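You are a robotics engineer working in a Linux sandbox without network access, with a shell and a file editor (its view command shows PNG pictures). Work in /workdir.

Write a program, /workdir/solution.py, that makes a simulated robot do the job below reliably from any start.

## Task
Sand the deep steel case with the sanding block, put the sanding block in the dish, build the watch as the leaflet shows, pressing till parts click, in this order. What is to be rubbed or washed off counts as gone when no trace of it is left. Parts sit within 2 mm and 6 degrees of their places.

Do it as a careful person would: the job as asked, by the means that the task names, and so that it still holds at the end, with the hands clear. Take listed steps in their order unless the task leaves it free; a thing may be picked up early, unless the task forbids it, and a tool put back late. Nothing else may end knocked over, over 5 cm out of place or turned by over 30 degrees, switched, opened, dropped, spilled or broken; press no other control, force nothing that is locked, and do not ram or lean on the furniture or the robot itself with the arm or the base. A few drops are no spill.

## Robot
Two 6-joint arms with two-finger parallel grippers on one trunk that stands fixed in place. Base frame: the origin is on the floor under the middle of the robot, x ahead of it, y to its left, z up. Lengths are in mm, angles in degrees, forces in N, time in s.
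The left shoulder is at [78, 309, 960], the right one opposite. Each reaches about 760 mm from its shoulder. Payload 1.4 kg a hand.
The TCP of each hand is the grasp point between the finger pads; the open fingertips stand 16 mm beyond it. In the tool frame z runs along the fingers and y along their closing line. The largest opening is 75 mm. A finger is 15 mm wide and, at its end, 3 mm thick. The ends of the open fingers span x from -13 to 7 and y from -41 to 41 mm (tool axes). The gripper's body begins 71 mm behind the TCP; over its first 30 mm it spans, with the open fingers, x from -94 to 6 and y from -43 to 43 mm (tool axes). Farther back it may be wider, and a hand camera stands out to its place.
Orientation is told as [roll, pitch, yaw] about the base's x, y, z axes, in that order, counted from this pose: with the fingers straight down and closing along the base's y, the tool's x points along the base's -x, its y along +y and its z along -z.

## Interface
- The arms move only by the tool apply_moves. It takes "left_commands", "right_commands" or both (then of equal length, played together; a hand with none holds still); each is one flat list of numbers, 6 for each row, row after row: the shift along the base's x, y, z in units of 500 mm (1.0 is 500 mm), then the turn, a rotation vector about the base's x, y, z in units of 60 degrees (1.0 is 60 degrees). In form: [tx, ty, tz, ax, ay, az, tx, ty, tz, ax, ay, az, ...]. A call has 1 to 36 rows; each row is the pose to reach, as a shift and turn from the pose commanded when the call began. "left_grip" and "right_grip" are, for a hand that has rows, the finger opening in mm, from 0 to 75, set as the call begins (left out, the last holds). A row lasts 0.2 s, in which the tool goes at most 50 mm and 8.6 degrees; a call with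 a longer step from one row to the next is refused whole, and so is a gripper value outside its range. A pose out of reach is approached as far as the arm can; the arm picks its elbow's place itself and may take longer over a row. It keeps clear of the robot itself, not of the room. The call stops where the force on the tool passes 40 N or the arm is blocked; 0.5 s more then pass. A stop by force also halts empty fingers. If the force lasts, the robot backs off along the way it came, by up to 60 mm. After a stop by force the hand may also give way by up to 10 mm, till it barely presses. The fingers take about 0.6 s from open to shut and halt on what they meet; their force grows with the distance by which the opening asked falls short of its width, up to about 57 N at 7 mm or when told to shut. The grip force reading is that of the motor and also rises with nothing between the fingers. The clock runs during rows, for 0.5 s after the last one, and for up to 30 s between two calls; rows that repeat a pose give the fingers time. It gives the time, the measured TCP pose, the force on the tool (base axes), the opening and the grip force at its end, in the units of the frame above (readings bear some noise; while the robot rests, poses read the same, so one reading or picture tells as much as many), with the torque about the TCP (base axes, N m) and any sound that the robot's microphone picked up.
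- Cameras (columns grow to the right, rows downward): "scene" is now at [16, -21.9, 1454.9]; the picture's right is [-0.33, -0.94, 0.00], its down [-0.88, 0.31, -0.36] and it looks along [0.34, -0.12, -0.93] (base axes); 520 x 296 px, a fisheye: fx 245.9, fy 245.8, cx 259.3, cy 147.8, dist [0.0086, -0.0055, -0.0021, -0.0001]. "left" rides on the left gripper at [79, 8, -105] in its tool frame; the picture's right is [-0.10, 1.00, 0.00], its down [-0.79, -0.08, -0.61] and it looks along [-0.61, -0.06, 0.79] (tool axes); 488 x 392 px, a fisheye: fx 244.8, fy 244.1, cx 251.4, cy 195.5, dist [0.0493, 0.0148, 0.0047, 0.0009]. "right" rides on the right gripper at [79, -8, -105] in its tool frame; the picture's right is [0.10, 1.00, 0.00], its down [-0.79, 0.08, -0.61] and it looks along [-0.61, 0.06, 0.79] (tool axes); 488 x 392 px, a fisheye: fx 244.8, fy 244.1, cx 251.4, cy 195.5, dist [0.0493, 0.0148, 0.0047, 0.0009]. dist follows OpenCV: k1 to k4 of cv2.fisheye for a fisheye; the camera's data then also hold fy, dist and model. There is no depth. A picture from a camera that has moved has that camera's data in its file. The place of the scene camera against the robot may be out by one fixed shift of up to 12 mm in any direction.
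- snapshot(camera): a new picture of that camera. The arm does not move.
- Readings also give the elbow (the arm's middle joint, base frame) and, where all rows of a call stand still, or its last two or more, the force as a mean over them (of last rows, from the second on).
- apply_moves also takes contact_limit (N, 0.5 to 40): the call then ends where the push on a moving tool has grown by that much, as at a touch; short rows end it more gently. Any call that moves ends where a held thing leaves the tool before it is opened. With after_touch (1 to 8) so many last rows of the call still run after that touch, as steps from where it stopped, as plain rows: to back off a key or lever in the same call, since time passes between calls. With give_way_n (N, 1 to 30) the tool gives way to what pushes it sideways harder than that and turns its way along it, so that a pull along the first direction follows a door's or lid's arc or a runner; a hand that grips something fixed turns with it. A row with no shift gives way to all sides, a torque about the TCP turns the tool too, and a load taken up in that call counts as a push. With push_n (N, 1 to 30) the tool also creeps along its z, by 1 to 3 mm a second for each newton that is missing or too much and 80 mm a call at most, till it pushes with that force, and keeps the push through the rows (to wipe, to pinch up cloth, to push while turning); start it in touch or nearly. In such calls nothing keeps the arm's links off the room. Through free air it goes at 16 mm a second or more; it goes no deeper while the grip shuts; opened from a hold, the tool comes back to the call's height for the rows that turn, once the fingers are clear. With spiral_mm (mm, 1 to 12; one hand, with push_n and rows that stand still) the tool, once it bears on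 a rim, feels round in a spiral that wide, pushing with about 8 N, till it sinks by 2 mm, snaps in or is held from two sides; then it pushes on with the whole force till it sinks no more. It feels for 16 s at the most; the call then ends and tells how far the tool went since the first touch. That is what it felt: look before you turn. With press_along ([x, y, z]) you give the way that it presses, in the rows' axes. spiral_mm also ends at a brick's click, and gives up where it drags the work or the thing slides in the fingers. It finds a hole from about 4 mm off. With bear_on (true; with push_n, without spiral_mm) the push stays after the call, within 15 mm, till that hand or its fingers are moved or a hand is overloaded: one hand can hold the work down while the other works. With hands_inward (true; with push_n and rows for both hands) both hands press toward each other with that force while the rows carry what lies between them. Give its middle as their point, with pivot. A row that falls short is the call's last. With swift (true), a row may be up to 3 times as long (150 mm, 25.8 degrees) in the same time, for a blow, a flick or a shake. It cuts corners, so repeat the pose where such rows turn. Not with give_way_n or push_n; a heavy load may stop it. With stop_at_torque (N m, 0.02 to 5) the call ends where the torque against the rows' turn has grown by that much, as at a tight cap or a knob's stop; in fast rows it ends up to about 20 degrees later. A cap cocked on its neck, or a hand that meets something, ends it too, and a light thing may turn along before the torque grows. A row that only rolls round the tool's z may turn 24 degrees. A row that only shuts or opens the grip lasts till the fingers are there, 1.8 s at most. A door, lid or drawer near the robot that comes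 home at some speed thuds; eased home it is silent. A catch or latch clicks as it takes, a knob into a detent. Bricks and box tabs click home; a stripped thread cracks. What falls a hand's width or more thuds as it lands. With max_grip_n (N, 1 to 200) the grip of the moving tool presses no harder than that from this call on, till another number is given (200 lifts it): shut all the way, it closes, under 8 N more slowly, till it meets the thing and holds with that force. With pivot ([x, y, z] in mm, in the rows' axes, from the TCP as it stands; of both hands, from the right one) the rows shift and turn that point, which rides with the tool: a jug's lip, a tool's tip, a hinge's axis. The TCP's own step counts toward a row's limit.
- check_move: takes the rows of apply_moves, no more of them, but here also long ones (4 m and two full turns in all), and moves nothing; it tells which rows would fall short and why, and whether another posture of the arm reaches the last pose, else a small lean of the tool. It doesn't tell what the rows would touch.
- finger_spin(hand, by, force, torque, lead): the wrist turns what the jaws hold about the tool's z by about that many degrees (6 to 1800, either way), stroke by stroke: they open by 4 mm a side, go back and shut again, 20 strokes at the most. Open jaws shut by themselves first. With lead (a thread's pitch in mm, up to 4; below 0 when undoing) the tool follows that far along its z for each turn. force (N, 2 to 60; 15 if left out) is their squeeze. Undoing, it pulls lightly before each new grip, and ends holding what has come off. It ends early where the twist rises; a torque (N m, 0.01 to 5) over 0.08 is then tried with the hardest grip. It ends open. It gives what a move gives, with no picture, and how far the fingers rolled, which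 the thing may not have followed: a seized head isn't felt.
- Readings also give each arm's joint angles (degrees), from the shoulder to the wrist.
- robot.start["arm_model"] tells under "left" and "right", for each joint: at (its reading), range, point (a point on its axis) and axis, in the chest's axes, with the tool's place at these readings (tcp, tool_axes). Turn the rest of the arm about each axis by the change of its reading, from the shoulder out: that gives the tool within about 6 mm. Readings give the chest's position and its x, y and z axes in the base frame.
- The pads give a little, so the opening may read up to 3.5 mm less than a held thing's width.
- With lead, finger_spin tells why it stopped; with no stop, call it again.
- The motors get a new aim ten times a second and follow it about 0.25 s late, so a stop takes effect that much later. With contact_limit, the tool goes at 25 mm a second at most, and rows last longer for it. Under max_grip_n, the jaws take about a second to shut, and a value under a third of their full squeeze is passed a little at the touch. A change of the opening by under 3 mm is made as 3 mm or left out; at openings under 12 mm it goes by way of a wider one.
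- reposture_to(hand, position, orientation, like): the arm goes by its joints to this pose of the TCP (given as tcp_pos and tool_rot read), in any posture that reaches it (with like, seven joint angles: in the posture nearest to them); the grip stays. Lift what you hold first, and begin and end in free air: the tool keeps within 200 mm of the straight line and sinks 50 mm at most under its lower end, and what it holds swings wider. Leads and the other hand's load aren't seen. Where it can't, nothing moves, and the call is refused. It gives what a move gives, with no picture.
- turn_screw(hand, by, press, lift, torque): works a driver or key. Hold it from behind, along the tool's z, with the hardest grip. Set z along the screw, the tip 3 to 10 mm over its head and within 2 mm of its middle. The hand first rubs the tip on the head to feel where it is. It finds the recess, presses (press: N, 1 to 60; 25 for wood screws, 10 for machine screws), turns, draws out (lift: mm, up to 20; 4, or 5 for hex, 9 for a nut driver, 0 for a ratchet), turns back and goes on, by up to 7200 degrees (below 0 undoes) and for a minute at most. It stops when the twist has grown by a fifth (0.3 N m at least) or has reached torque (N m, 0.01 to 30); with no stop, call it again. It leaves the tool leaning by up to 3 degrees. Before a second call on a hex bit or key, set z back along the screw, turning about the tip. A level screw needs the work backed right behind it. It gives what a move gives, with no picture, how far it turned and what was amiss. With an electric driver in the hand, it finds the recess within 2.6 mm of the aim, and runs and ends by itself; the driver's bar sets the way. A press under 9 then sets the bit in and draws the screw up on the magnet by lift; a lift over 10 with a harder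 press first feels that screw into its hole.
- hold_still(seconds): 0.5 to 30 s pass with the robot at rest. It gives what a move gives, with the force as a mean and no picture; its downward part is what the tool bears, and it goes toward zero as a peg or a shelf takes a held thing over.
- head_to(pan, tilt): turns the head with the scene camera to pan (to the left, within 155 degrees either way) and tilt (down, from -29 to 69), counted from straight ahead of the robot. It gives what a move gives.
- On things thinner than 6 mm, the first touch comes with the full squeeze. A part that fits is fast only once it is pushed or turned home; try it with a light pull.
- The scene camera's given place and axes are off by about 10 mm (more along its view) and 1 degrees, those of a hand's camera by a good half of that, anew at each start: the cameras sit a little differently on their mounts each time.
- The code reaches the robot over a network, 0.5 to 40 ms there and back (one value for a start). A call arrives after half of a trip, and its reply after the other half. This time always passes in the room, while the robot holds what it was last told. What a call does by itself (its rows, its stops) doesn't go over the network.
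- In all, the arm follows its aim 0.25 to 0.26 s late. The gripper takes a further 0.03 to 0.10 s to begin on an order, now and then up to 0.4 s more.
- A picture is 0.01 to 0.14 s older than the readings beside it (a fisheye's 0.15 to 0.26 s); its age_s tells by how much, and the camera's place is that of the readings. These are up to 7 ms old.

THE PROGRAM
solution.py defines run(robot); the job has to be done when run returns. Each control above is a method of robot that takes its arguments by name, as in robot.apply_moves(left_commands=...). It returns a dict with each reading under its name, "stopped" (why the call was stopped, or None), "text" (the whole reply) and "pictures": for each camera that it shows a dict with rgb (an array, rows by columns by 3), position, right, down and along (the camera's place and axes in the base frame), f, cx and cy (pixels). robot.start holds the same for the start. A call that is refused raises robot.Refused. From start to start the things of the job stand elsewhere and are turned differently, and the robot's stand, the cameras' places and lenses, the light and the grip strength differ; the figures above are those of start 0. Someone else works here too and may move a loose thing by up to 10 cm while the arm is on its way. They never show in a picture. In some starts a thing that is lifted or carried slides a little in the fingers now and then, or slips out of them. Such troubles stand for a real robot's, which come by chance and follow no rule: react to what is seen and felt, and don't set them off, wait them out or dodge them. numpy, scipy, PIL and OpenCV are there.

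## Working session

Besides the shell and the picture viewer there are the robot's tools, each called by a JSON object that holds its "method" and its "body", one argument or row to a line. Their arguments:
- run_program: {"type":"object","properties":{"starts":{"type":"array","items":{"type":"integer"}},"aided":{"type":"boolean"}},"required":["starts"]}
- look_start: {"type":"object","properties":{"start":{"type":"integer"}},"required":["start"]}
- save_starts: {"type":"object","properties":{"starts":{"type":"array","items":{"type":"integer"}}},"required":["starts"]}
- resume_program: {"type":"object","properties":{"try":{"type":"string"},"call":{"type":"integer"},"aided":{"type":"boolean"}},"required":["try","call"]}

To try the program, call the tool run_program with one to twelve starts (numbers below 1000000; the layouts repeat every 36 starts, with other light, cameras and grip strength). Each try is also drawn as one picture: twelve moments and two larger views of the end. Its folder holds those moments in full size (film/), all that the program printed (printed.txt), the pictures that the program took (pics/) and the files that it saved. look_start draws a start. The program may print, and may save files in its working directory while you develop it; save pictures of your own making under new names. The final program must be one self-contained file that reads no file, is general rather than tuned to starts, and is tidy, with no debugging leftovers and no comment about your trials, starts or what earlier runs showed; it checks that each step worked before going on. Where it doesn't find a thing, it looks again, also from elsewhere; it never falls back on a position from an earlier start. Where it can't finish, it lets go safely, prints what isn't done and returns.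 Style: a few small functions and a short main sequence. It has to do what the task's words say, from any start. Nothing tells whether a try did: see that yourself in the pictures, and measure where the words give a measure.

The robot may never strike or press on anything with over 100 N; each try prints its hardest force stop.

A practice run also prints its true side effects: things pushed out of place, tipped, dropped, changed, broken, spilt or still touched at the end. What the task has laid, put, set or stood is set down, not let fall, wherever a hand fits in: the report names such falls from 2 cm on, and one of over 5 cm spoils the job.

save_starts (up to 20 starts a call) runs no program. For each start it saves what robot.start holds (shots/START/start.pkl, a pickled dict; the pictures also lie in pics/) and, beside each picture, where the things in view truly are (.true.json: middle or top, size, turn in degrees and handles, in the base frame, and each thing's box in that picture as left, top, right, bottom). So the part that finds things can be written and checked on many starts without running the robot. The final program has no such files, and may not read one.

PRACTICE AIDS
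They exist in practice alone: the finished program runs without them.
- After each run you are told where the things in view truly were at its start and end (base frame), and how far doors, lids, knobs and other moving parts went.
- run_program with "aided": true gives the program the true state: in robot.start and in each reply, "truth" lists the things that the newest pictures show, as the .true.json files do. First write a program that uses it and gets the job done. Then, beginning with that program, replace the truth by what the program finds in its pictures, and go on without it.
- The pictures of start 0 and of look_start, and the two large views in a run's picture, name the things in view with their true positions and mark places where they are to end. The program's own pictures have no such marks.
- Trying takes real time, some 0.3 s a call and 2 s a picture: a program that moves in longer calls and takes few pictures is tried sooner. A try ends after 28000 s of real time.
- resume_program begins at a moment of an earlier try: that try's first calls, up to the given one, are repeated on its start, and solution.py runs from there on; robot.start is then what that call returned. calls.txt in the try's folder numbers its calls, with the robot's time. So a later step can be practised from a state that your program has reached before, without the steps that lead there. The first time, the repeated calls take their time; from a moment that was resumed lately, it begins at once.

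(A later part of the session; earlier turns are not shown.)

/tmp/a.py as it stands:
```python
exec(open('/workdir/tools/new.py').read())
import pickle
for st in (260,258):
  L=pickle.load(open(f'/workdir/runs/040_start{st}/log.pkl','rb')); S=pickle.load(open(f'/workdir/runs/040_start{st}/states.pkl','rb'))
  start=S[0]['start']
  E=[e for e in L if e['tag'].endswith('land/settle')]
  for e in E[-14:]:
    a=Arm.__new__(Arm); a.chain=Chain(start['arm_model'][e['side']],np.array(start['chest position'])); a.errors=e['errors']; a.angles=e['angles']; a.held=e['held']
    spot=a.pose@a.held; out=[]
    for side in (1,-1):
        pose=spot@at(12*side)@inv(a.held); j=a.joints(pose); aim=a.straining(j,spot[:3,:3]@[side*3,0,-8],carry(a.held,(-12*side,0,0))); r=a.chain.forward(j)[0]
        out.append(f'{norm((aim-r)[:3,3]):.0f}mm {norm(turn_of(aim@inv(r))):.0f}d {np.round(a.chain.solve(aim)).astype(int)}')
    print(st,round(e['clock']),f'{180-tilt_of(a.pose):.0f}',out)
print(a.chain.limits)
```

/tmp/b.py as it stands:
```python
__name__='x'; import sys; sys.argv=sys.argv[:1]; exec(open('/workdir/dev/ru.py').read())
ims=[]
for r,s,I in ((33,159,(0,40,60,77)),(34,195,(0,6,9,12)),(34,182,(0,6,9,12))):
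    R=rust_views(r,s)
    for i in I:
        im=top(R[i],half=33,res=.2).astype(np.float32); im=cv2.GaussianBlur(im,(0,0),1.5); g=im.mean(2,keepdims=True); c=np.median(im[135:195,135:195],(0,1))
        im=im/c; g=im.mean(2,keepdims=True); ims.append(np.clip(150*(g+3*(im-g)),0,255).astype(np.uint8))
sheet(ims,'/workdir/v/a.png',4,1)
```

{"method": "run_program", "body": {
  "starts": [291,293,322,307,294,305],
  "aided": true
}}

```text
start 291: the program ran to its end; ended at 671 s after 341 calls; force stops 0; side effects: none; picture: runs/052_start291/film.png
truly, at the start (base frame, mm): sanding block middle [475.0, 43.0, 751.0], turned 116.0 degrees; deep steel case middle [572.0, 50.0, 768.0], turned -90.0 degrees; dish top [567.0, -165.0, 744.0], turned 16.0 degrees; movement ring middle [564.0, 275.0, 759.0], turned -88.0 degrees; dial movement middle [567.0, 205.0, 760.0], turned -158.0 degrees; domed watch glass middle [508.0, 273.0, 759.0], turned -88.0 degrees; fluted bezel middle [511.0, 203.0, 760.0], turned -88.0 degrees; buckle strap middle [451.0, -238.0, 747.0], turned -69.0 degrees; tail strap middle [457.0, -152.0, 759.0], turned -77.0 degrees; strap rest middle [436.0, -158.0, 748.0], turned -77.0 degrees; dish middle [567.0, -165.0, 747.0], turned 16.0 degrees; watch parts board middle [538.0, 239.0, 749.0], turned -88.0 degrees; red tin middle [490.0, -395.0, 752.0], turned -80.0 degrees
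truly, at the end (base frame, mm): sanding block middle [567.0, -167.0, 755.0], turned -74.0 degrees; deep steel case middle [573.0, 51.0, 768.0], turned -88.0 degrees; dish top [567.0, -165.0, 744.0], turned 16.0 degrees; dial movement middle [570.0, 50.0, 768.0], turned -88.0 degrees; domed watch glass middle [570.0, 51.0, 774.0], turned -55.0 degrees; fluted bezel middle [570.0, 51.0, 775.0], turned -89.0 degrees; buckle strap middle [442.0, -173.0, 762.0], turned -20.0 degrees; tail strap middle [457.0, -152.0, 759.0], turned -76.0 degrees; red tin middle [490.0, -395.0, 752.0], turned -80.0 degrees; parcel box left front ear middle [468.0, -492.0, 741.0], turned to -0.0 degrees (shut 90.0, open 0.0); parcel box inner wall middle [421.0, -620.0, 741.0], turned to 0.0 degrees (shut 90.0, open 0.0); parcel box wall top middle [446.0, -620.0, 741.0], turned to -0.0 degrees (shut 90.0, open 0.0); parcel box front wall middle [471.0, -620.0, 741.0], turned to -0.0 degrees (shut 90.0, open 0.0); strap rest middle [436.0, -158.0, 748.0], turned -77.0 degrees; parcel box left side middle [561.0, -492.0, 741.0], turned to 0.0 degrees (shut 90.0, open 0.0); watch parts board middle [537.0, 239.0, 749.0], turned -88.0 degrees
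truly, parts that move: parcel box left front ear turns from 90 (shut) to 0 (open) degrees: -0 at the start, -0 to -0 on the way, -0 at the end; parcel box inner wall turns from 90 (shut) to 0 (open) degrees: 0 at the start, 0 to 0 on the way, 0 at the end; parcel box wall top turns from 90 (shut) to 0 (open) degrees: -0 at the start, -0 to -0 on the way, -0 at the end; parcel box left side turns from 90 (shut) to 0 (open) degrees: 0 at the start, 0 to 0 on the way, 0 at the end; parcel box front wall turns from 90 (shut) to 0 (open) degrees: -0 at the start, -0 to -0 on the way, -0 at the end; parcel box left back ear turns from 90 (shut) to 0 (open) degrees: 0 at the start, 0 to 0 on the way, 0 at the end
the buckle strap slipped out
no hold on the buckle strap serves
no hold on the buckle strap serves
no hold on the buckle strap serves
no hold on the buckle strap serves
no hold on the buckle strap serves
no hold on the buckle strap serves
no hold on the buckle strap serves
no hold on the buckle strap serves
9 tries have failed; not done: fitting the buckle strap, fitting the tail strap, making sure that the block is still in the dish

start 293: the program ran to its end; ended at 1030 s after 576 calls; force stops 0; side effects: none; picture: runs/052_start293/film.png
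truly, at the start (base frame, mm): sanding block middle [347.0, -32.0, 751.0], turned -97.0 degrees; deep steel case middle [422.0, -50.0, 768.0], turned -90.0 degrees; dish top [420.0, -249.0, 744.0], turned 4.0 degrees; movement ring middle [406.0, 166.0, 759.0], turned -76.0 degrees; dial movement middle [423.0, 98.0, 760.0], turned -146.0 degrees; domed watch glass middle [352.0, 153.0, 759.0], turned -76.0 degrees; fluted bezel middle [369.0, 85.0, 760.0], turned -76.0 degrees; buckle strap middle [247.0, -89.0, 742.0], turned 179.0 degrees; tail strap middle [312.0, -166.0, 759.0], turned -94.0 degrees; strap rest middle [290.0, -166.0, 748.0], turned -94.0 degrees; watch parts board middle [387.0, 125.0, 749.0], turned -76.0 degrees; dish middle [420.0, -249.0, 747.0], turned 4.0 degrees; watch leaflet middle [643.0, -121.0, 873.0], turned -80.0 degrees; red tin middle [340.0, -495.0, 752.0], turned -80.0 degrees
truly, at the end (base frame, mm): sanding block middle [419.0, -250.0, 755.0], turned -176.0 degrees; deep steel case middle [422.0, -50.0, 768.0], turned -91.0 degrees; dish top [420.0, -249.0, 744.0], turned 4.0 degrees; dial movement middle [419.0, -50.0, 768.0], turned -91.0 degrees; domed watch glass middle [420.0, -50.0, 774.0], turned -70.0 degrees; fluted bezel middle [420.0, -50.0, 775.0], turned -74.0 degrees; buckle strap middle [418.0, 16.0, 764.0], turned -87.0 degrees; tail strap middle [418.0, -131.0, 764.0], turned -91.0 degrees; red tin middle [340.0, -495.0, 752.0], turned -80.0 degrees; parcel box left front ear middle [318.0, -592.0, 741.0], turned to -0.0 degrees (shut 90.0, open 0.0); strap carton middle [460.0, -500.0, 749.0], turned -6.0 degrees; parcel box left side middle [411.0, -592.0, 741.0], turned to 0.0 degrees (shut 90.0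, open 0.0); dish middle [420.0, -249.0, 747.0], turned 4.0 degrees; strap rest middle [291.0, -174.0, 748.0], turned -93.0 degrees; parcel box inner wall middle [271.0, -720.0, 741.0], turned to 0.0 degrees (shut 90.0, open 0.0); parcel box left back ear middle [501.0, -592.0, 741.0], turned to 0.0 degrees (shut 90.0, open 0.0)
truly, parts that move: parcel box left front ear turns from 90 (shut) to 0 (open) degrees: -0 at the start, -0 to -0 on the way, -0 at the end; parcel box left side turns from 90 (shut) to 0 (open) degrees: 0 at the start, 0 to 0 on the way, 0 at the end; parcel box left back ear turns from 90 (shut) to 0 (open) degrees: 0 at the start, 0 to 0 on the way, 0 at the end; parcel box inner wall turns from 90 (shut) to 0 (open) degrees: 0 at the start, 0 to 0 on the way, 0 at the end
the left arm was stopped
the fingers missed the buckle strap
the fingers missed the buckle strap
the left arm was stopped
the left arm was stopped

start 322: the program ran to its end; ended at 822 s after 456 calls; force stops 0; side effects: none; picture: runs/052_start322/film.png
truly, at the start (base frame, mm): sanding block middle [388.0, -50.0, 751.0], turned -174.0 degrees; deep steel case middle [472.0, -50.0, 768.0], turned -90.0 degrees; dish top [480.0, -275.0, 744.0], turned -90.0 degrees; movement ring middle [407.0, 160.0, 759.0], turned -89.0 degrees; dial movement middle [408.0, 90.0, 760.0], turned -159.0 degrees; domed watch glass middle [351.0, 159.0, 759.0], turned -89.0 degrees; fluted bezel middle [352.0, 89.0, 760.0], turned -89.0 degrees; buckle strap middle [375.0, -335.0, 742.0], turned 27.0 degrees; tail strap middle [358.0, -176.0, 759.0], turned -73.0 degrees; strap rest middle [337.0, -184.0, 748.0], turned -73.0 degrees; dish middle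 [480.0, -275.0, 747.0], turned -90.0 degrees; watch parts board middle [380.0, 124.0, 749.0], turned -89.0 degrees; watch leaflet middle [653.0, -148.0, 873.0], turned -94.0 degrees; red tin middle [390.0, -495.0, 752.0], turned -80.0 degrees
truly, at the end (base frame, mm): sanding block middle [480.0, -275.0, 755.0], turned 120.0 degrees; deep steel case middle [472.0, -51.0, 768.0], turned -90.0 degrees; dish top [480.0, -275.0, 744.0], turned -90.0 degrees; movement ring middle [470.0, -51.0, 767.0], turned 144.0 degrees; dial movement middle [470.0, -51.0, 768.0], turned -90.0 degrees; fluted bezel middle [470.0, -51.0, 775.0], turned -90.0 degrees; buckle strap middle [469.0, 16.0, 764.0], turned -89.0 degrees; tail strap middle [470.0, -132.0, 764.0], turned -90.0 degrees; red tin middle [390.0, -495.0, 752.0], turned -80.0 degrees; parcel box left front ear middle [369.0, -592.0, 741.0], turned to -0.0 degrees (shut 90.0, open 0.0); strap rest middle [337.0, -184.0, 748.0], turned -73.0 degrees; strap carton middle [510.0, -500.0, 749.0], turned -6.0 degrees; dish middle [480.0, -275.0, 747.0], turned -90.0 degrees; parcel box left side middle [462.0, -592.0, 741.0], turned to 0.0 degrees (shut 90.0, open 0.0); parcel box inner wall middle [322.0, -720.0, 741.0], turned to 0.0 degrees (shut 90.0, open 0.0); parcel box wall top middle [346.0, -720.0, 741.0], turned to -0.0 degrees (shut 90.0, open 0.0)
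truly, parts that move: parcel box left front ear turns from 90 (shut) to 0 (open) degrees: -0 at the start, -0 to -0 on the way, -0 at the end; parcel box left side turns from 90 (shut) to 0 (open) degrees: 0 at the start, 0 to 0 on the way, 0 at the end; parcel box inner wall turns from 90 (shut) to 0 (open) degrees: 0 at the start, 0 to 0 on the way, 0 at the end; parcel box left back ear turns from 90 (shut) to 0 (open) degrees: 0 at the start, 0 to 0 on the way, 0 at the end; parcel box wall top turns from 90 (shut) to 0 (open) degrees: -0 at the start, -0 to -0 on the way, -0 at the end
the fingers missed the buckle strap

start 307: the program ran to its end; ended at 1473 s after 807 calls; force stops 0; side effects: none; picture: runs/052_start307/film.png
truly, at the start (base frame, mm): sanding block middle [384.0, -10.0, 751.0], turned 52.0 degrees; deep steel case middle [572.0, -50.0, 768.0], turned -90.0 degrees; dish top [580.0, -275.0, 744.0], turned -90.0 degrees; movement ring middle [523.0, 194.0, 759.0], turned -104.0 degrees; dial movement middle [506.0, 126.0, 760.0], turned -174.0 degrees; domed watch glass middle [468.0, 208.0, 759.0], turned -104.0 degrees; fluted bezel middle [451.0, 140.0, 760.0], turned -104.0 degrees; buckle strap middle [481.0, -12.0, 742.0], turned 128.0 degrees; tail strap middle [455.0, -183.0, 759.0], turned -81.0 degrees; strap rest middle [434.0, -188.0, 748.0], turned -81.0 degrees; dish middle [580.0, -275.0, 747.0], turned -90.0 degrees; watch parts board middle [487.0, 167.0, 749.0], turned -104.0 degrees
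truly, at the end (base frame, mm): sanding block middle [580.0, -279.0, 755.0], turned 90.0 degrees; deep steel case middle [572.0, -51.0, 768.0], turned -93.0 degrees; dish top [580.0, -275.0, 744.0], turned -90.0 degrees; dial movement middle [570.0, -51.0, 768.0], turned -90.0 degrees; domed watch glass middle [570.0, -51.0, 774.0], turned -104.0 degrees; fluted bezel middle [570.0, -51.0, 775.0], turned -104.0 degrees; buckle strap middle [575.0, 15.0, 764.0], turned -96.0 degrees; tail strap middle [566.0, -132.0, 764.0], turned -92.0 degrees; red tin middle [490.0, -495.0, 752.0], turned -80.0 degrees; parcel box left front ear middle [468.0, -592.0, 741.0], turned to -0.0 degrees (shut 90.0, open 0.0); strap rest middle [434.0, -188.0, 748.0], turned -82.0 degrees; parcel box inner wall middle [421.0, -720.0, 741.0], turned to 0.0 degrees (shut 90.0, open 0.0); watch parts board middle [487.0, 167.0, 749.0], turned -104.0 degrees; parcel box left side middle [561.0, -592.0, 741.0], turned to 0.0 degrees (shut 90.0, open 0.0); dish middle [580.0, -275.0, 747.0], turned -90.0 degrees; parcel box wall top middle [446.0, -720.0, 741.0], turned to -0.0 degrees (shut 90.0, open 0.0)
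truly, parts that move: parcel box left front ear turns from 90 (shut) to 0 (open) degrees: -0 at the start, -0 to -0 on the way, -0 at the end; parcel box inner wall turns from 90 (shut) to 0 (open) degrees: 0 at the start, 0 to 0 on the way, 0 at the end; parcel box left side turns from 90 (shut) to 0 (open) degrees: 0 at the start, 0 to 0 on the way, 0 at the end; parcel box wall top turns from 90 (shut) to 0 (open) degrees: -0 at the start, -0 to -0 on the way, -0 at the end; parcel box left back ear turns from 90 (shut) to 0 (open) degrees: 0 at the start, 0 to 0 on the way, 0 at the end
the dial was askew
the dial was askew
the dial was askew
the dial was askew
the dial was askew
the dial was askew
the dial was askew

start 294: the program ran to its end; ended at 1777 s after 1084 calls; force stops 1, the hardest at 42 N; side effects: none; picture: runs/052_start294/film.png
truly, at the start (base frame, mm): sanding block middle [354.0, 69.0, 751.0], turned 73.0 degrees; deep steel case middle [422.0, 100.0, 768.0], turned -90.0 degrees; dish top [430.0, -125.0, 744.0], turned -90.0 degrees; movement ring middle [400.0, 319.0, 759.0], turned -122.0 degrees; dial movement middle [363.0, 260.0, 760.0], turned 168.0 degrees; domed watch glass middle [353.0, 349.0, 759.0], turned -122.0 degrees; fluted bezel middle [316.0, 289.0, 760.0], turned -122.0 degrees; buckle strap middle [237.0, -81.0, 748.0], turned 96.0 degrees; tail strap middle [322.0, -91.0, 759.0], turned -122.0 degrees; watch parts board middle [358.0, 304.0, 749.0], turned -122.0 degrees; strap rest middle [303.0, -81.0, 748.0], turned -122.0 degrees; dish middle [430.0, -125.0, 747.0], turned -90.0 degrees; watch leaflet middle [629.0, 94.0, 873.0], turned -80.0 degrees; red tin middle [340.0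, -345.0, 752.0], turned -80.0 degrees; strap carton middle [460.0, -350.0, 749.0], turned -6.0 degrees
truly, at the end (base frame, mm): sanding block middle [430.0, -126.0, 755.0], turned -30.0 degrees; deep steel case middle [422.0, 100.0, 768.0], turned -92.0 degrees; dish top [430.0, -125.0, 744.0], turned -90.0 degrees; dial movement middle [419.0, 101.0, 768.0], turned -92.0 degrees; domed watch glass middle [420.0, 100.0, 774.0], turned -123.0 degrees; fluted bezel middle [420.0, 100.0, 775.0], turned -124.0 degrees; buckle strap middle [419.0, 169.0, 764.0], turned -89.0 degrees; tail strap middle [338.0, -89.0, 759.0], turned -121.0 degrees; parcel box left front ear middle [319.0, -442.0, 741.0], turned to -0.0 degrees (shut 90.0, open 0.0); red tin middle [340.0, -345.0, 752.0], turned -80.0 degrees; watch parts board middle [358.0, 304.0, 749.0], turned -122.0 degrees; parcel box inner wall middle [271.0, -570.0, 741.0], turned to 0.0 degrees (shut 90.0, open 0.0); parcel box left side middle [411.0, -442.0, 741.0], turned to 0.0 degrees (shut 90.0, open 0.0); parcel box wall top middle [296.0, -570.0, 741.0], turned to -0.0 degrees (shut 90.0, open 0.0); parcel box front wall middle [321.0, -570.0, 741.0], turned to -0.0 degrees (shut 90.0, open 0.0); strap carton middle [460.0, -350.0, 749.0], turned -6.0 degrees
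truly, parts that move: parcel box left front ear turns from 90 (shut) to 0 (open) degrees: -0 at the start, -0 to -0 on the way, -0 at the end; parcel box left side turns from 90 (shut) to 0 (open) degrees: 0 at the start, 0 to 0 on the way, 0 at the end; parcel box wall top turns from 90 (shut) to 0 (open) degrees: -0 at the start, -0 to -0 on the way, -0 at the end; parcel box front wall turns from 90 (shut) to 0 (open) degrees: -0 at the start, -0 to -0 on the way, -0 at the end; parcel box inner wall turns from 90 (shut) to 0 (open) degrees: 0 at the start, 0 to 0 on the way, 0 at the end; parcel box left back ear turns from 90 (shut) to 0 (open) degrees: 0 at the start, 0 to 0 on the way, 0 at the end
the fingers missed the buckle strap
the buckle strap did not click
the buckle strap did not click
the buckle strap did not click
the buckle strap did not click
the buckle strap did not click
the buckle strap did not click
the buckle strap did not click
the buckle strap did not click
9 tries have failed; not done: fitting the buckle strap, fitting the tail strap, making sure that the block is still in the dish

start 305: the program ran to its end; ended at 871 s after 446 calls; force stops 0; side effects: none; picture: runs/052_start305/film.png
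truly, at the start (base frame, mm): sanding block middle [510.0, 44.0, 751.0], turned 124.0 degrees; deep steel case middle [572.0, 0.0, 768.0], turned -90.0 degrees; dish top [580.0, -225.0, 744.0], turned -90.0 degrees; movement ring middle [523.0, 236.0, 759.0], turned -57.0 degrees; dial movement middle [561.0, 177.0, 760.0], turned -127.0 degrees; domed watch glass middle [476.0, 205.0, 759.0], turned -57.0 degrees; fluted bezel middle [514.0, 147.0, 760.0], turned -57.0 degrees; buckle strap middle [466.0, -45.0, 742.0], turned -137.0 degrees; tail strap middle [467.0, -240.0, 759.0], turned -64.0 degrees; strap rest middle [448.0, -251.0, 748.0], turned -64.0 degrees; dish middle [580.0, -225.0, 747.0], turned -90.0 degrees; watch parts board middle [518.0, 191.0, 749.0], turned -57.0 degrees; red tin middle [490.0, -445.0, 752.0], turned -80.0 degrees
truly, at the end (base frame, mm): sanding block middle [580.0, -228.0, 755.0], turned 29.0 degrees; deep steel case middle [573.0, 1.0, 768.0], turned -88.0 degrees; dish top [580.0, -225.0, 744.0], turned -90.0 degrees; dial movement middle [570.0, 1.0, 768.0], turned -89.0 degrees; domed watch glass middle [570.0, 1.0, 776.0], turned -174.0 degrees; fluted bezel middle [514.0, 147.0, 760.0], turned -57.0 degrees; buckle strap middle [466.0, -45.0, 742.0], turned -137.0 degrees; tail strap middle [467.0, -240.0, 759.0], turned -64.0 degrees; red tin middle [490.0, -445.0, 752.0], turned -80.0 degrees; parcel box left front ear middle [468.0, -542.0, 741.0], turned to -0.0 degrees (shut 90.0, open 0.0); strap rest middle [448.0, -251.0, 748.0], turned -64.0 degrees; parcel box inner wall middle [421.0, -670.0, 741.0], turned to 0.0 degrees (shut 90.0, open 0.0); parcel box wall top middle [446.0, -670.0, 741.0],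 turned to -0.0 degrees (shut 90.0, open 0.0); parcel box left side middle [561.0, -542.0, 741.0], turned to 0.0 degrees (shut 90.0, open 0.0); parcel box front wall middle [471.0, -670.0, 741.0], turned to -0.0 degrees (shut 90.0, open 0.0); watch parts board middle [518.0, 191.0, 749.0], turned -57.0 degrees
truly, parts that move: parcel box left front ear turns from 90 (shut) to 0 (open) degrees: -0 at the start, -0 to -0 on the way, -0 at the end; parcel box inner wall turns from 90 (shut) to 0 (open) degrees: 0 at the start, 0 to 0 on the way, 0 at the end; parcel box wall top turns from 90 (shut) to 0 (open) degrees: -0 at the start, -0 to -0 on the way, -0 at the end; parcel box left side turns from 90 (shut) to 0 (open) degrees: 0 at the start, 0 to 0 on the way, 0 at the end; parcel box front wall turns from 90 (shut) to 0 (open) degrees: -0 at the start, -0 to -0 on the way, -0 at the end; parcel box left back ear turns from 90 (shut) to 0 (open) degrees: 0 at the start, 0 to 0 on the way, 0 at the end; parcel box left lid wing turns from 90 (shut) to 0 (open) degrees: 0 at the start, 0 to 0 on the way, 0 at the end
the glass did not click
the glass did not click
no hold on the glass serves
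no hold on the glass serves
no hold on the glass serves
no hold on the glass serves
no hold on the glass serves
no hold on the glass serves
no hold on the glass serves
9 tries have failed; not done: fitting the glass, fitting the bezel, fitting the buckle strap, fitting the tail strap, making sure that the block is still in the dish
```

```bash
cd /workdir; sed -n '/STEP 9/,$p' runs/052_start291/log.txt | cut -c1-250 | head -50
```

```text
 518.0  STEP 9 @288
 518.0  > fit_strap buckle strap @288
 518.0   > straighten 1.00 @288
 525.2       regain [-0.6 0 -1.1] 0.8
 526.3    look #54 left (-38.5 15.0 91.2 y-74.8 t21.9) holder 0.75 shift [-1 0.8 -1.7]
 526.3      case (-0.7 0.3 21.7 y-0.5 t0.0) T[3 1 22..33 y-88 t0] E[-1.7 -0.7 -0.4 -2.5d]
 526.3   > take buckle strap [0 3.5 3.5 7 7] [] @292
 526.3    route buckle strap right tool (-116.7 -297.3 24.1 y-69.2 t7.5) lean 14 goal (-135.9 -3.7 0.0 y-120.0 t0.0) cpu 4.0
 553.6      detect buckle strap  ok #55 0.72 q 0.84 next [] (-103.8 -327.1 -0.3 y110.9 t8.2) T[-119 -288 0..15 y-69 t7] E[-0.0 0.1 0.8 -0.1d]
 553.6    look #55 right (-116.9 -300.3 47.1 y-69.1 t7.5) holder 0.12 shift [0 0 0]
 553.6      detect buckle strap any ok #55 0.73 q 0.84 next [0.46] (-103.8 -327.0 -0.2 y110.9 t8.2) T[-119 -288 0..15 y-69 t7] E[-0.0 0.2 0.8 -0.1d]
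 553.6    route buckle strap right tool (-116.5 -294.2 24.6 y-69.1 t5.8) lean 14 goal (-135.9 -3.7 0.0 y-120.0 t0.0) cpu 3.9
 564.9      arrive [-0.3 -0.5 0.2] F [-0.6, 0.0, 1.0]
 566.0      detect buckle strap  ok #56 0.69 q 0.80 next [] (-103.7 -328.4 -0.1 y110.8 t7.7) T[-119 -288 0..15 y-69 t7] E[-0.1 -1.1 0.5 -0.2d]
 566.0    look #56 right (-116.2 -296.1 8.8 y-69.0 t5.7) holder 0.00 shift [0 0 0]
 569.9      grip 0 -> 20.5 drift [0.4 0 -5.5]
 572.5    look #57 right (-120.8 -290.6 20.0 y-68.9 t5.7) holder 0.00 shift [0.1 0.1 -0] | load q 0.67 d [-0 0.2 0.1][0 0.2 -0.2] at (-108.6 -322.7 16.7 y110.7 t7.5) T[-124 -284 16..31 y-69 t7] E[0.2 0.6 0.2 -0.3d]
 572.5   route buckle strap right tool (-121.3 -289.1 35.9 y-68.9 t5.7) lean 13 goal (-135.9 -3.7 2.1 y-120.0 t0.0) cpu 3.7
 572.5   > set_aside right (-135.9 -3.7 2.1 y-120.0 t0.0) @309
 572.5    > land right holder (-135.9 -3.7 2.1 y-120.0 t0.0) 3.50 4 @309
 583.1        TEXT ['stopped in row 18 (right hand): the held thing left the tool; the commanded pose is now the measured one'] [-1.1, -0.1, 0.7] width 0.0
 583.1    ! land Trouble('the buckle strap slipped out')
 583.1   ! set_aside Trouble('the buckle strap slipped out')
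 583.1  ! fit_strap Trouble('the buckle strap slipped out')
 583.1  PRINT the buckle strap slipped out
 583.1  > fit_strap buckle strap @311
 583.1   > straighten 1.00 @311
 594.0       regain [0.4 0 -0.1] 0.8
 607.3    look #58 left (-25.7 14.6 112.4 y-74.8 t25.2) holder 0.70 shift [1 1.3 0.1]
 607.3      case (-0.7 0.3 21.7 y-0.0 t0.0) T[3 1 22..33 y-88 t0] E[-1.7 -0.7 -0.4 -2.0d]
 607.3   > take buckle strap [0 3.5 3.5 7 7] [] @318
 607.3   ! take Trouble('no hold on the buckle strap serves')
 607.3  ! fit_strap Trouble('no hold on the buckle strap serves')
 607.3  PRINT no hold on the buckle strap serves
 607.3  > fit_strap buckle strap @318
 607.3   > straighten 1.00 @318
 613.9    look #59 left (-28.1 13.6 108.5 y-75.1 t25.0) holder 0.70 shift [-0.3 0.1 -0.4]
 613.9      case (-0.7 0.1 21.7 y-0.5 t0.0) T[3 1 22..33 y-88 t0] E[-1.7 -0.9 -0.4 -2.5d]
 613.9   > take buckle strap [0 3.5 3.5 7 7] [] @321
 613.9   ! take Trouble('no hold on the buckle strap serves')
 613.9  ! fit_strap Trouble('no hold on the buckle strap serves')
 613.9  PRINT no hold on the buckle strap serves
 613.9  > fit_strap buckle strap @321
 613.9   > straighten 1.00 @321
 620.7    look #60 left (-27.5 13.1 109.3 y-75.2 t25.2) holder 0.70 shift [0.1 -0.2 0.2]
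 620.7      case (-0.7 0.0 21.7 y-0.5 t0.0) T[3 1 22..33 y-88 t0] E[-1.7 -1.0 -0.4 -2.5d]
 620.7   > take buckle strap [0 3.5 3.5 7 7] [] @324
 620.7   ! take Trouble('no hold on the buckle strap serves')
 620.7  ! fit_strap Trouble('no hold on the buckle strap serves')
 620.7  PRINT no hold on the buckle strap serves
```

```bash
cd /workdir && sed -n '/STEP 7/,$p' runs/052_start305/log.txt | grep -v "detect \(bezel\|parts\|buckle\|tail\|strap\|dish\|sanding\)" | cut -c1-250 | head -110
```

```text
 444.9  STEP 7 @237
 444.9  > fit_cover glass 5 8 @237
 444.9   > take glass 0.00 [] @237
 444.9    route glass left tool (-97.0 208.3 35.1 y30.0 t8.0) lean 8 goal (-162.6 -3.7 0.0 y-120.0 t0.0) cpu 2.1
 454.8      detect glass  ok #43 0.85 q 0.44 next [] (-94.9 207.2 16.4 y0.0 t0.0) T[-95 205 17..22 y-57 t0] E[-0.1 2.2 0.0]
 454.8    look #43 left (-96.6 207.5 44.1 y30.1 t7.4) holder 0.95 shift [0 0 0]
 454.8      detect glass any ok #43 0.85 q 0.90 next [0.12] (-94.9 207.2 16.4 y0.0 t0.0) T[-95 205 17..22 y-57 t0] E[-0.1 2.2 0.0]
 454.8    route glass left tool (-93.9 207.8 34.4 y30.0 t8.0) lean 8 goal (-162.6 -3.7 0.0 y-120.0 t0.0) cpu 2.2
 462.6      arrive [-1.3 -1.2 -1.4] F [-7.3, 1.1, 0.5]
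 467.7      arrive [1.4 -0.3 1.1] F [0.9, -1.2, 0.5]
 472.9      arrive [-0.1 -0.6 -0.1] F [0.8, -1.1, 0.6]
 474.0      detect glass  ok #44 0.91 q 0.94 next [] (-94.9 207.5 16.2 y-0.0 t0.2) T[-95 205 17..22 y-57 t0] E[-0.1 2.5 -0.2]
 474.0    look #44 left (-92.4 208.8 18.4 y30.1 t8.0) holder 0.96 shift [-0.1 0.1 -0.1]
 475.6      grip 0 -> 39.2 drift [-0.3 -0.6 0.4]
 478.2    look #45 left (-93.3 208.6 34.9 y29.9 t7.7) holder 0.96 shift [0.1 -0.2 0.2] | load q 0.89 d [0 -0.1 0.1][-0.1 -0.2 -0] at (-95.2 207.4 32.5 y-0.1 t0.2) T[-96 205 33..39 y-57 t0] E[0.6 2.4 -0.9]
 478.2   route glass left tool (-95.1 207.5 50.7 y29.9 t7.7) lean 8 goal (-162.6 -3.7 0.0 y-120.0 t0.0) cpu 1.9
 478.2   > set_aside left (-162.6 -3.7 0.0 y-120.0 t0.0) @258
 478.2    > land left holder (-162.6 -3.7 0.0 y-120.0 t0.0) 3.50 4 @258
 490.4     look #46 left (-160.7 -2.4 47.8 y-89.3 t7.4) holder 0.97 shift [0.6 2.8 -1.3] | load q 0.43 d [-0 0 0][0 0 0] at (-160.9 -0.2 45.4 y-119.3 t0.4) T[-160 0 47..53 y-176 t1] E[-1.1 -0.2 -2.0]
 495.8       arrive [-0.9 -1.1 3.2] F [1.2, -2.0, 1.4]
 496.9     look #47 left (-163.5 -7.0 1.5 y-89.9 t7.8) holder 0.99 shift [-0.1 -0 -0.1] | load q 0.47 d [0.1 0.1 0.1][0.1 -0.1 0] at (-163.6 -4.8 -0.8 y-119.9 t0.1) T[-164 -5 1..6 y-177 t1] E[0.2 0.2 -2.2]
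 496.9    > let_go left @268
 498.5       grip 48 -> 48.2 drift [-0.4 -0.4 0.6]
 501.0   > take glass 0.00 [] @271
 501.0    route glass left tool (-167.4 -2.6 17.5 y-29.9 t30.1) lean 30 goal 8 cpu 0.2
 511.2      detect glass  ok #48 0.12 q 0.25 next [] (-163.7 -4.7 -0.0 y-119.9 t0.0) T[-164 -5 0..5 y-177 t0] E[0.1 0.3 0.6]
 511.2    look #48 left (-160.6 -9.0 45.5 y-30.3 t30.1) holder 0.97 shift [0 -2.4 0.8]
 511.2      detect glass any ok #48 0.21 q 0.26 next [0.17] (-82.0 133.3 17.5 y4.2 t34.8) T[-164 -5 0..5 y-177 t0] E[80.5 137.7 17.7]
 511.2    route glass left tool (-167.7 -2.8 18.3 y-30.0 t30.0) lean 30 goal 0 cpu 0.2
 516.9      arrive [-0.4 -0.6 1] F [1.6, -0.8, -2.6]
 518.1      detect glass  ok #49 0.65 q 0.75 next [] (-163.3 -5.0 -0.7 y-0.0 t0.3) T[-164 -5 0..5 y-177 t0] E[0.5 -0.0 -0.1]
 518.1    look #49 left (-160.4 -7.0 5.7 y-30.0 t30.2) holder 0.97 shift [0.8 0.5 0.3]
 523.3      arrive [0.3 -0.3 1.8] F [-0.4, 0.4, 1.2]
 528.2      arrive [0.7 -0.3 1.2] F [-0.5, -0.3, 0.3]
 529.4      detect glass  ok #50 0.62 q 0.73 next [] (-163.3 -5.1 -0.5 y-0.0 t0.2) T[-164 -5 0..5 y-177 t0] E[0.5 -0.1 0.1]
 529.4    look #50 left (-159.3 -7.0 5.2 y-29.8 t30.2) holder 0.97 shift [0.2 -0.1 0.2]
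 531.0      grip 0 -> 38.6 drift [0.3 0.4 0.3]
 533.6    look #51 left (-161.0 -5.7 22.1 y-29.9 t29.8) holder 0.98 shift [-0.3 0.4 -0.2] | load q 0.46 d [0.2 -0.2 0.6][-0.2 -0.2 0] at (-164.6 -3.7 16.8 y-0.0 t0.1) T[-165 -4 17..22 y-176 t0] E[0.2 0.3 0.4]
 533.6   route glass left tool (-167.8 -1.7 36.0 y-29.9 t29.8) lean 30 goal 0 cpu 0.0
 533.6   > land left case (0.0 0.0 14.8 y-0.0 t0.0) [0.80 0.80 1.60] @295
 545.9    look #52 left (1.9 -5.9 53.4 y-29.5 t30.3) holder 0.92 shift [-1.3 -2.5 1.2] | load q 0.67 d [-0.1 -0.1 0.1][-0.1 -0.3 0] at (-1.8 -4.0 48.2 y0.3 t0.8) T[-2 -4 48..53 y-176 t1] E[-0.1 -0.0 -0.2]
 551.1      arrive [0.5 0.2 0.7] F [3.0, -1.5, -0.5]
 552.3    look #53 left (5.4 0.4 42.6 y-29.1 t29.7) holder 0.93 shift [0.9 1.8 0.3] | load q 0.68 d [0 0.1 0][-0.2 -0.2 -0] at (1.6 2.3 37.5 y0.7 t0.5) T[2 2 37..42 y-176 t0] E[-0.6 0.4 0.1]
 557.7      arrive [-0.1 -0 0.4] F [-1.1, 1.3, 0.5]
 558.8    look #54 left (3.3 -1.8 41.7 y-29.5 t29.3) holder 0.91 shift [-0.2 0.2 -0.3] | load q 0.66 d [0.1 -0 0.1][0 -0 0] at (-0.3 0.2 36.7 y0.4 t0.1) T[0 0 36..42 y-176 t1] E[-0.5 0.2 0.3]
 558.8   > let_go left @312
 560.5      grip 48 -> 47.6 drift [-1.1 0.6 -2.2]
 564.1     detect glass  NO #55 0.33 q 0.36 next [] (-4.9 4.7 34.0 y0.5 t0.5) T[0 0 33..38 y-176 t0] E[-5.1 4.7 0.6]
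 564.1   look #55 left (1.7 -0.8 62.0 y-29.5 t28.7) holder 0.93 shift [-0.6 0.1 -0.4]
 564.1   > click_in glass [.] 8 @317
 564.1    TR before case 3,0 y-90 t0 z22..33 | dial 0,0 y-91 t0 z24..31 | glass 0,0 y-176 t0 z33..38
 564.1    > press glass 8 @317
 568.5     look #56 left (4.1 -2.1 49.1 y-29.4 t30.3) holder 0.93 shift [0.6 -1.9 1.8]
 574.1       arrive [0.3 0.8 0.4] F [-0.6, 0.9, 1.2]
 575.2     look #57 left (4.0 -0.7 43.2 y-29.4 t30.1) holder 0.94 shift [0.4 0.2 -0.1]
 581.7        TEXT ['stopped in row 7 (left hand): the arm was blocked (hand on something outside); the commanded pose is now the measured one'] [3.5, -3.3, 0.3] width 7.1
 584.1    TR after clicks 0 case 3,0 y-90 t0 z22..33 | dial 0,0 y-91 t0 z24..31 | glass 1,0 y-175 t0 z33..38
 595.1       regain [-0.7 -0.2 -0.5] 0.7
 596.2    look #59 left (-150.8 84.3 114.1 y74.1 t0.8) holder 0.96 shift [-1.7 0.6 -1.4]
 596.2      detect glass any ok #59 0.37 q 0.40 next [0.16] (-1.1 1.2 32.8 y0.5 t0.4) T[1 0 33..38 y-175 t0] E[-2.3 1.2 -0.6]
 596.2   < click_in False
 596.2   > pinch glass @337
 608.1    look #60 left (4.9 -1.4 50.4 y-29.0 t30.4) holder 0.92 shift [1.3 0 1]
 613.5      arrive [0.9 0.4 1.2] F [6.8, -3.4, -0.7]
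 614.6    look #61 left (3.7 -1.7 37.2 y-29.5 t30.0) holder 0.92 shift [-0.4 -0.5 -0.6]
 616.4      grip 0 -> 39.8 drift [-1 0.5 -0.9]
 617.8      grip 56 -> 55.6 drift [-0.1 0.5 -0.3]
 619.1   > pinch glass @350
 647.2    look #62 right (3.6 -1.0 47.3 y30.2 t30.4) holder 0.90 shift [-0.8 -1.6 -0.8]
 652.2      arrive [-0.7 -0 -0.5] F [0.5, 0.7, -0.5]
 653.3    look #63 right (1.0 3.3 35.9 y30.8 t30.0) holder 0.91 shift [-1.5 1.3 -0.2]
 658.8      arrive [1 1.2 0.8] F [5.3, 3.4, 0.8]
 663.9      arrive [-0.6 0.2 -0.5] F [-0.2, 0.0, -0.7]
 665.0    look #64 right (2.3 1.9 36.3 y30.5 t30.1) holder 0.90 shift [-0.1 0.1 0.1]
 666.7      grip 0 -> 40.0 drift [0 1 -0.4]
 668.0      grip 56 -> 55.9 drift [-0.3 -0.6 0.3]
 669.4  ! fit_cover Trouble('the glass did not click')
 669.4  PRINT the glass did not click
 669.4  > fit_cover glass 5 8 @375
 669.4   > click_in glass [.] 8 @375
 669.4    TR before case 3,0 y-90 t0 z22..33 | dial 0,1 y-91 t0 z24..31 | glass 0,0 y-175 t0 z33..38
 669.4    > press glass 8 @375
 697.3     look #65 left (3.9 0.1 49.7 y-29.5 t29.9) holder 0.95 shift [0.1 0.6 -0.1]
 703.0       arrive [0.3 0.5 0.1] F [-2.4, 1.3, 0.3]
 704.2     look #66 left (3.7 -1.4 43.1 y-29.4 t30.0) holder 0.93 shift [0.1 -0.3 0.1]
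 710.7        TEXT ['stopped in row 7 (left hand): the arm was blocked (hand on something outside); the commanded pose is now the measured one'] [6.2, -3.6, -0.6] width 9.2
 713.2    TR after clicks 0 case 3,0 y-90 t0 z22..33 | dial 0,0 y-91 t0 z24..31 | glass 0,0 y-174 t0 z33..38
 724.0       regain [-0.5 -0.2 -0.5] 0.8
 725.1    look #68 left (-151.6 84.9 113.7 y74.1 t0.6) holder 0.94 shift [-1.6 0.1 -1.4]
 725.1      detect glass any ok #68 0.39 q 0.52 next [0.18] (-1.2 1.3 32.6 y0.5 t0.3) T[0 0 33..38 y-174 t0] E[-1.4 1.3 -0.8]
 725.1   < click_in False
 725.1   > pinch glass @398
 736.9    look #69 left (5.2 -0.8 50.8 y-28.8 t30.3) holder 0.94 shift [0.9 -0 1.3]
 742.3      arrive [0.2 -0.2 -1.3] F [-10.3, 6.0, 1.0]
 743.4    look #70 left (3.7 -2.0 35.8 y-29.4 t29.9) holder 0.91 shift [0.2 -0.2 0.4]
 745.2      grip 0 -> 39.8 drift [-0.1 -0.6 0.9]
 746.5      grip 56 -> 55.6 drift [0.4 0.4 0.1]
 747.8   > pinch glass @411
 774.6    look #71 right (7.2 -0.8 48.7 y30.5 t35.7) holder 0.92 shift [2.7 -1 0.4]
 779.9      arrive [0.1 0.4 -0.4] F [-1.0, -0.4, 0.1]
 781.0    look #72 right (2.0 3.8 36.6 y30.8 t35.0) holder 0.87 shift [-1 1.5 -0]
 786.4      arrive [0.3 0.2 0.6] F [-1.1, 0.2, 0.5]
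 787.5    look #73 right (2.9 2.3 37.6 y30.3 t35.0) holder 0.89 shift [-0.2 0.5 -0]
 789.2      grip 0 -> 39.8 drift [0.1 1.1 -1.4]
 790.5      grip 56 -> 55.6 drift [0.1 0.6 -2.2]
 791.9  ! fit_cover Trouble('the glass did not click')
 791.9  PRINT the glass did not click
 791.9  > fit_cover glass 5 8 @432
 791.9   > take glass 0.00 [] @432
 791.9    route glass left tool (-10.5 -4.2 51.5 y-29.5 t29.8) lean 30 goal 0 cpu 0.1
```

```bash
cd /workdir; sed -n '322,332p' runs/052_start305/calls.txt | cut -c1-300; cat dev/harness.py 2>/dev/null | head -5; ls dev | tr '\n' ' '
```

```text
322 571.4 s apply_moves
323 572.5 s apply_moves
324 574.1 s apply_moves
325 575.2 s hold_still
326 575.2 s snapshot
327 577.3 s apply_moves
328 579.3 s apply_moves
329 581.7 s apply_moves
330 583.0 s apply_moves
331 584.1 s hold_still
332 584.2 s snapshot

# ================================================================== DEV HARNESS
import resource, pickle, builtins, functools, time, traceback
np.set_printoptions(linewidth=220, suppress=True, formatter={'float': lambda x: f'{x:g}'})
_out = open('log.txt', 'w'); LOG = []; TRUTH = {}; CLOCK = [0]; DEPTH = [0]; BENCH = []; SPY = []; QUIET = [True]; CALLS = [0]
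an1.py an2.py arm0.py b1.py ba.py ba2.py ba4.pkl board4.pkl cal1.py cal2.py cal3.py cal4.py cal5.py cam.py caseviews.pkl core0.py core1.py core2.py cy0.py cy1.py d1.py d2.py d3.py e1.py e10.py e11.py e12.py e13.py e2.py e3.py e4.py e5.py e6.py e7.py e8.py e9.py e_body.py e_drift.py fing4.pkl g1.py g2.py g3.py g4.py g5.py g6.py g7.py geom0.py h1.py h2.py h3.py h4.py h5.py h6.py h7.py h8.py harness.py holder4.pkl hrows.pkl hviews.pkl kin.py ld0.py ld1.py lib0.py loadviews.pkl lviews.pkl m1.pkl m1.py m2.py m3.py nosand.py o1.py o2.py o3.npy o3.py o4.py o5.py o6.py ortho.py p1.py p2.py p3.py p4.py p5.py p6.py p7.py p8.py p9.py prof.py pv.py ru.py ru2.py ru3.py ru4.py ru5.py ru6.py ru7.py ru8.py ru9.py rust.py s1.py s2.py s3.py s4.py s5.py s6.py s7.py s8.py src_old1 strapviews.pkl survey15.pkl survey15b.pkl survey15c.pkl t1.py t2.py t3.py t4.py t5.py t6.py t7.py t8.py tie1.py views24.pkl vis.py x1.py x2.py x3.py x4.py x5.py x6.py x7.py x_dial.py y1.py y2.py yaws.py yviews.pkl 
```

```bash
cd /workdir && cat mk.sh; cat dev/H.py 2>/dev/null || cat tools/harness.py
```

```text
#!/bin/bash
# ./mk.sh            -> clean solution.py
# ./mk.sh a.py b.py  -> src + dev/a.py + harness + dev/b.py ... ("H" stands for the harness)
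cd /workdir; cat src/*.py > solution.py
for f in "$@"; do if [ $f = H ]; then cat dev/harness.py; else cat dev/$f; fi >> solution.py; done
python3 -m py_compile solution.py && wc -l solution.pycat: tools/harness.py: No such file or directory
```

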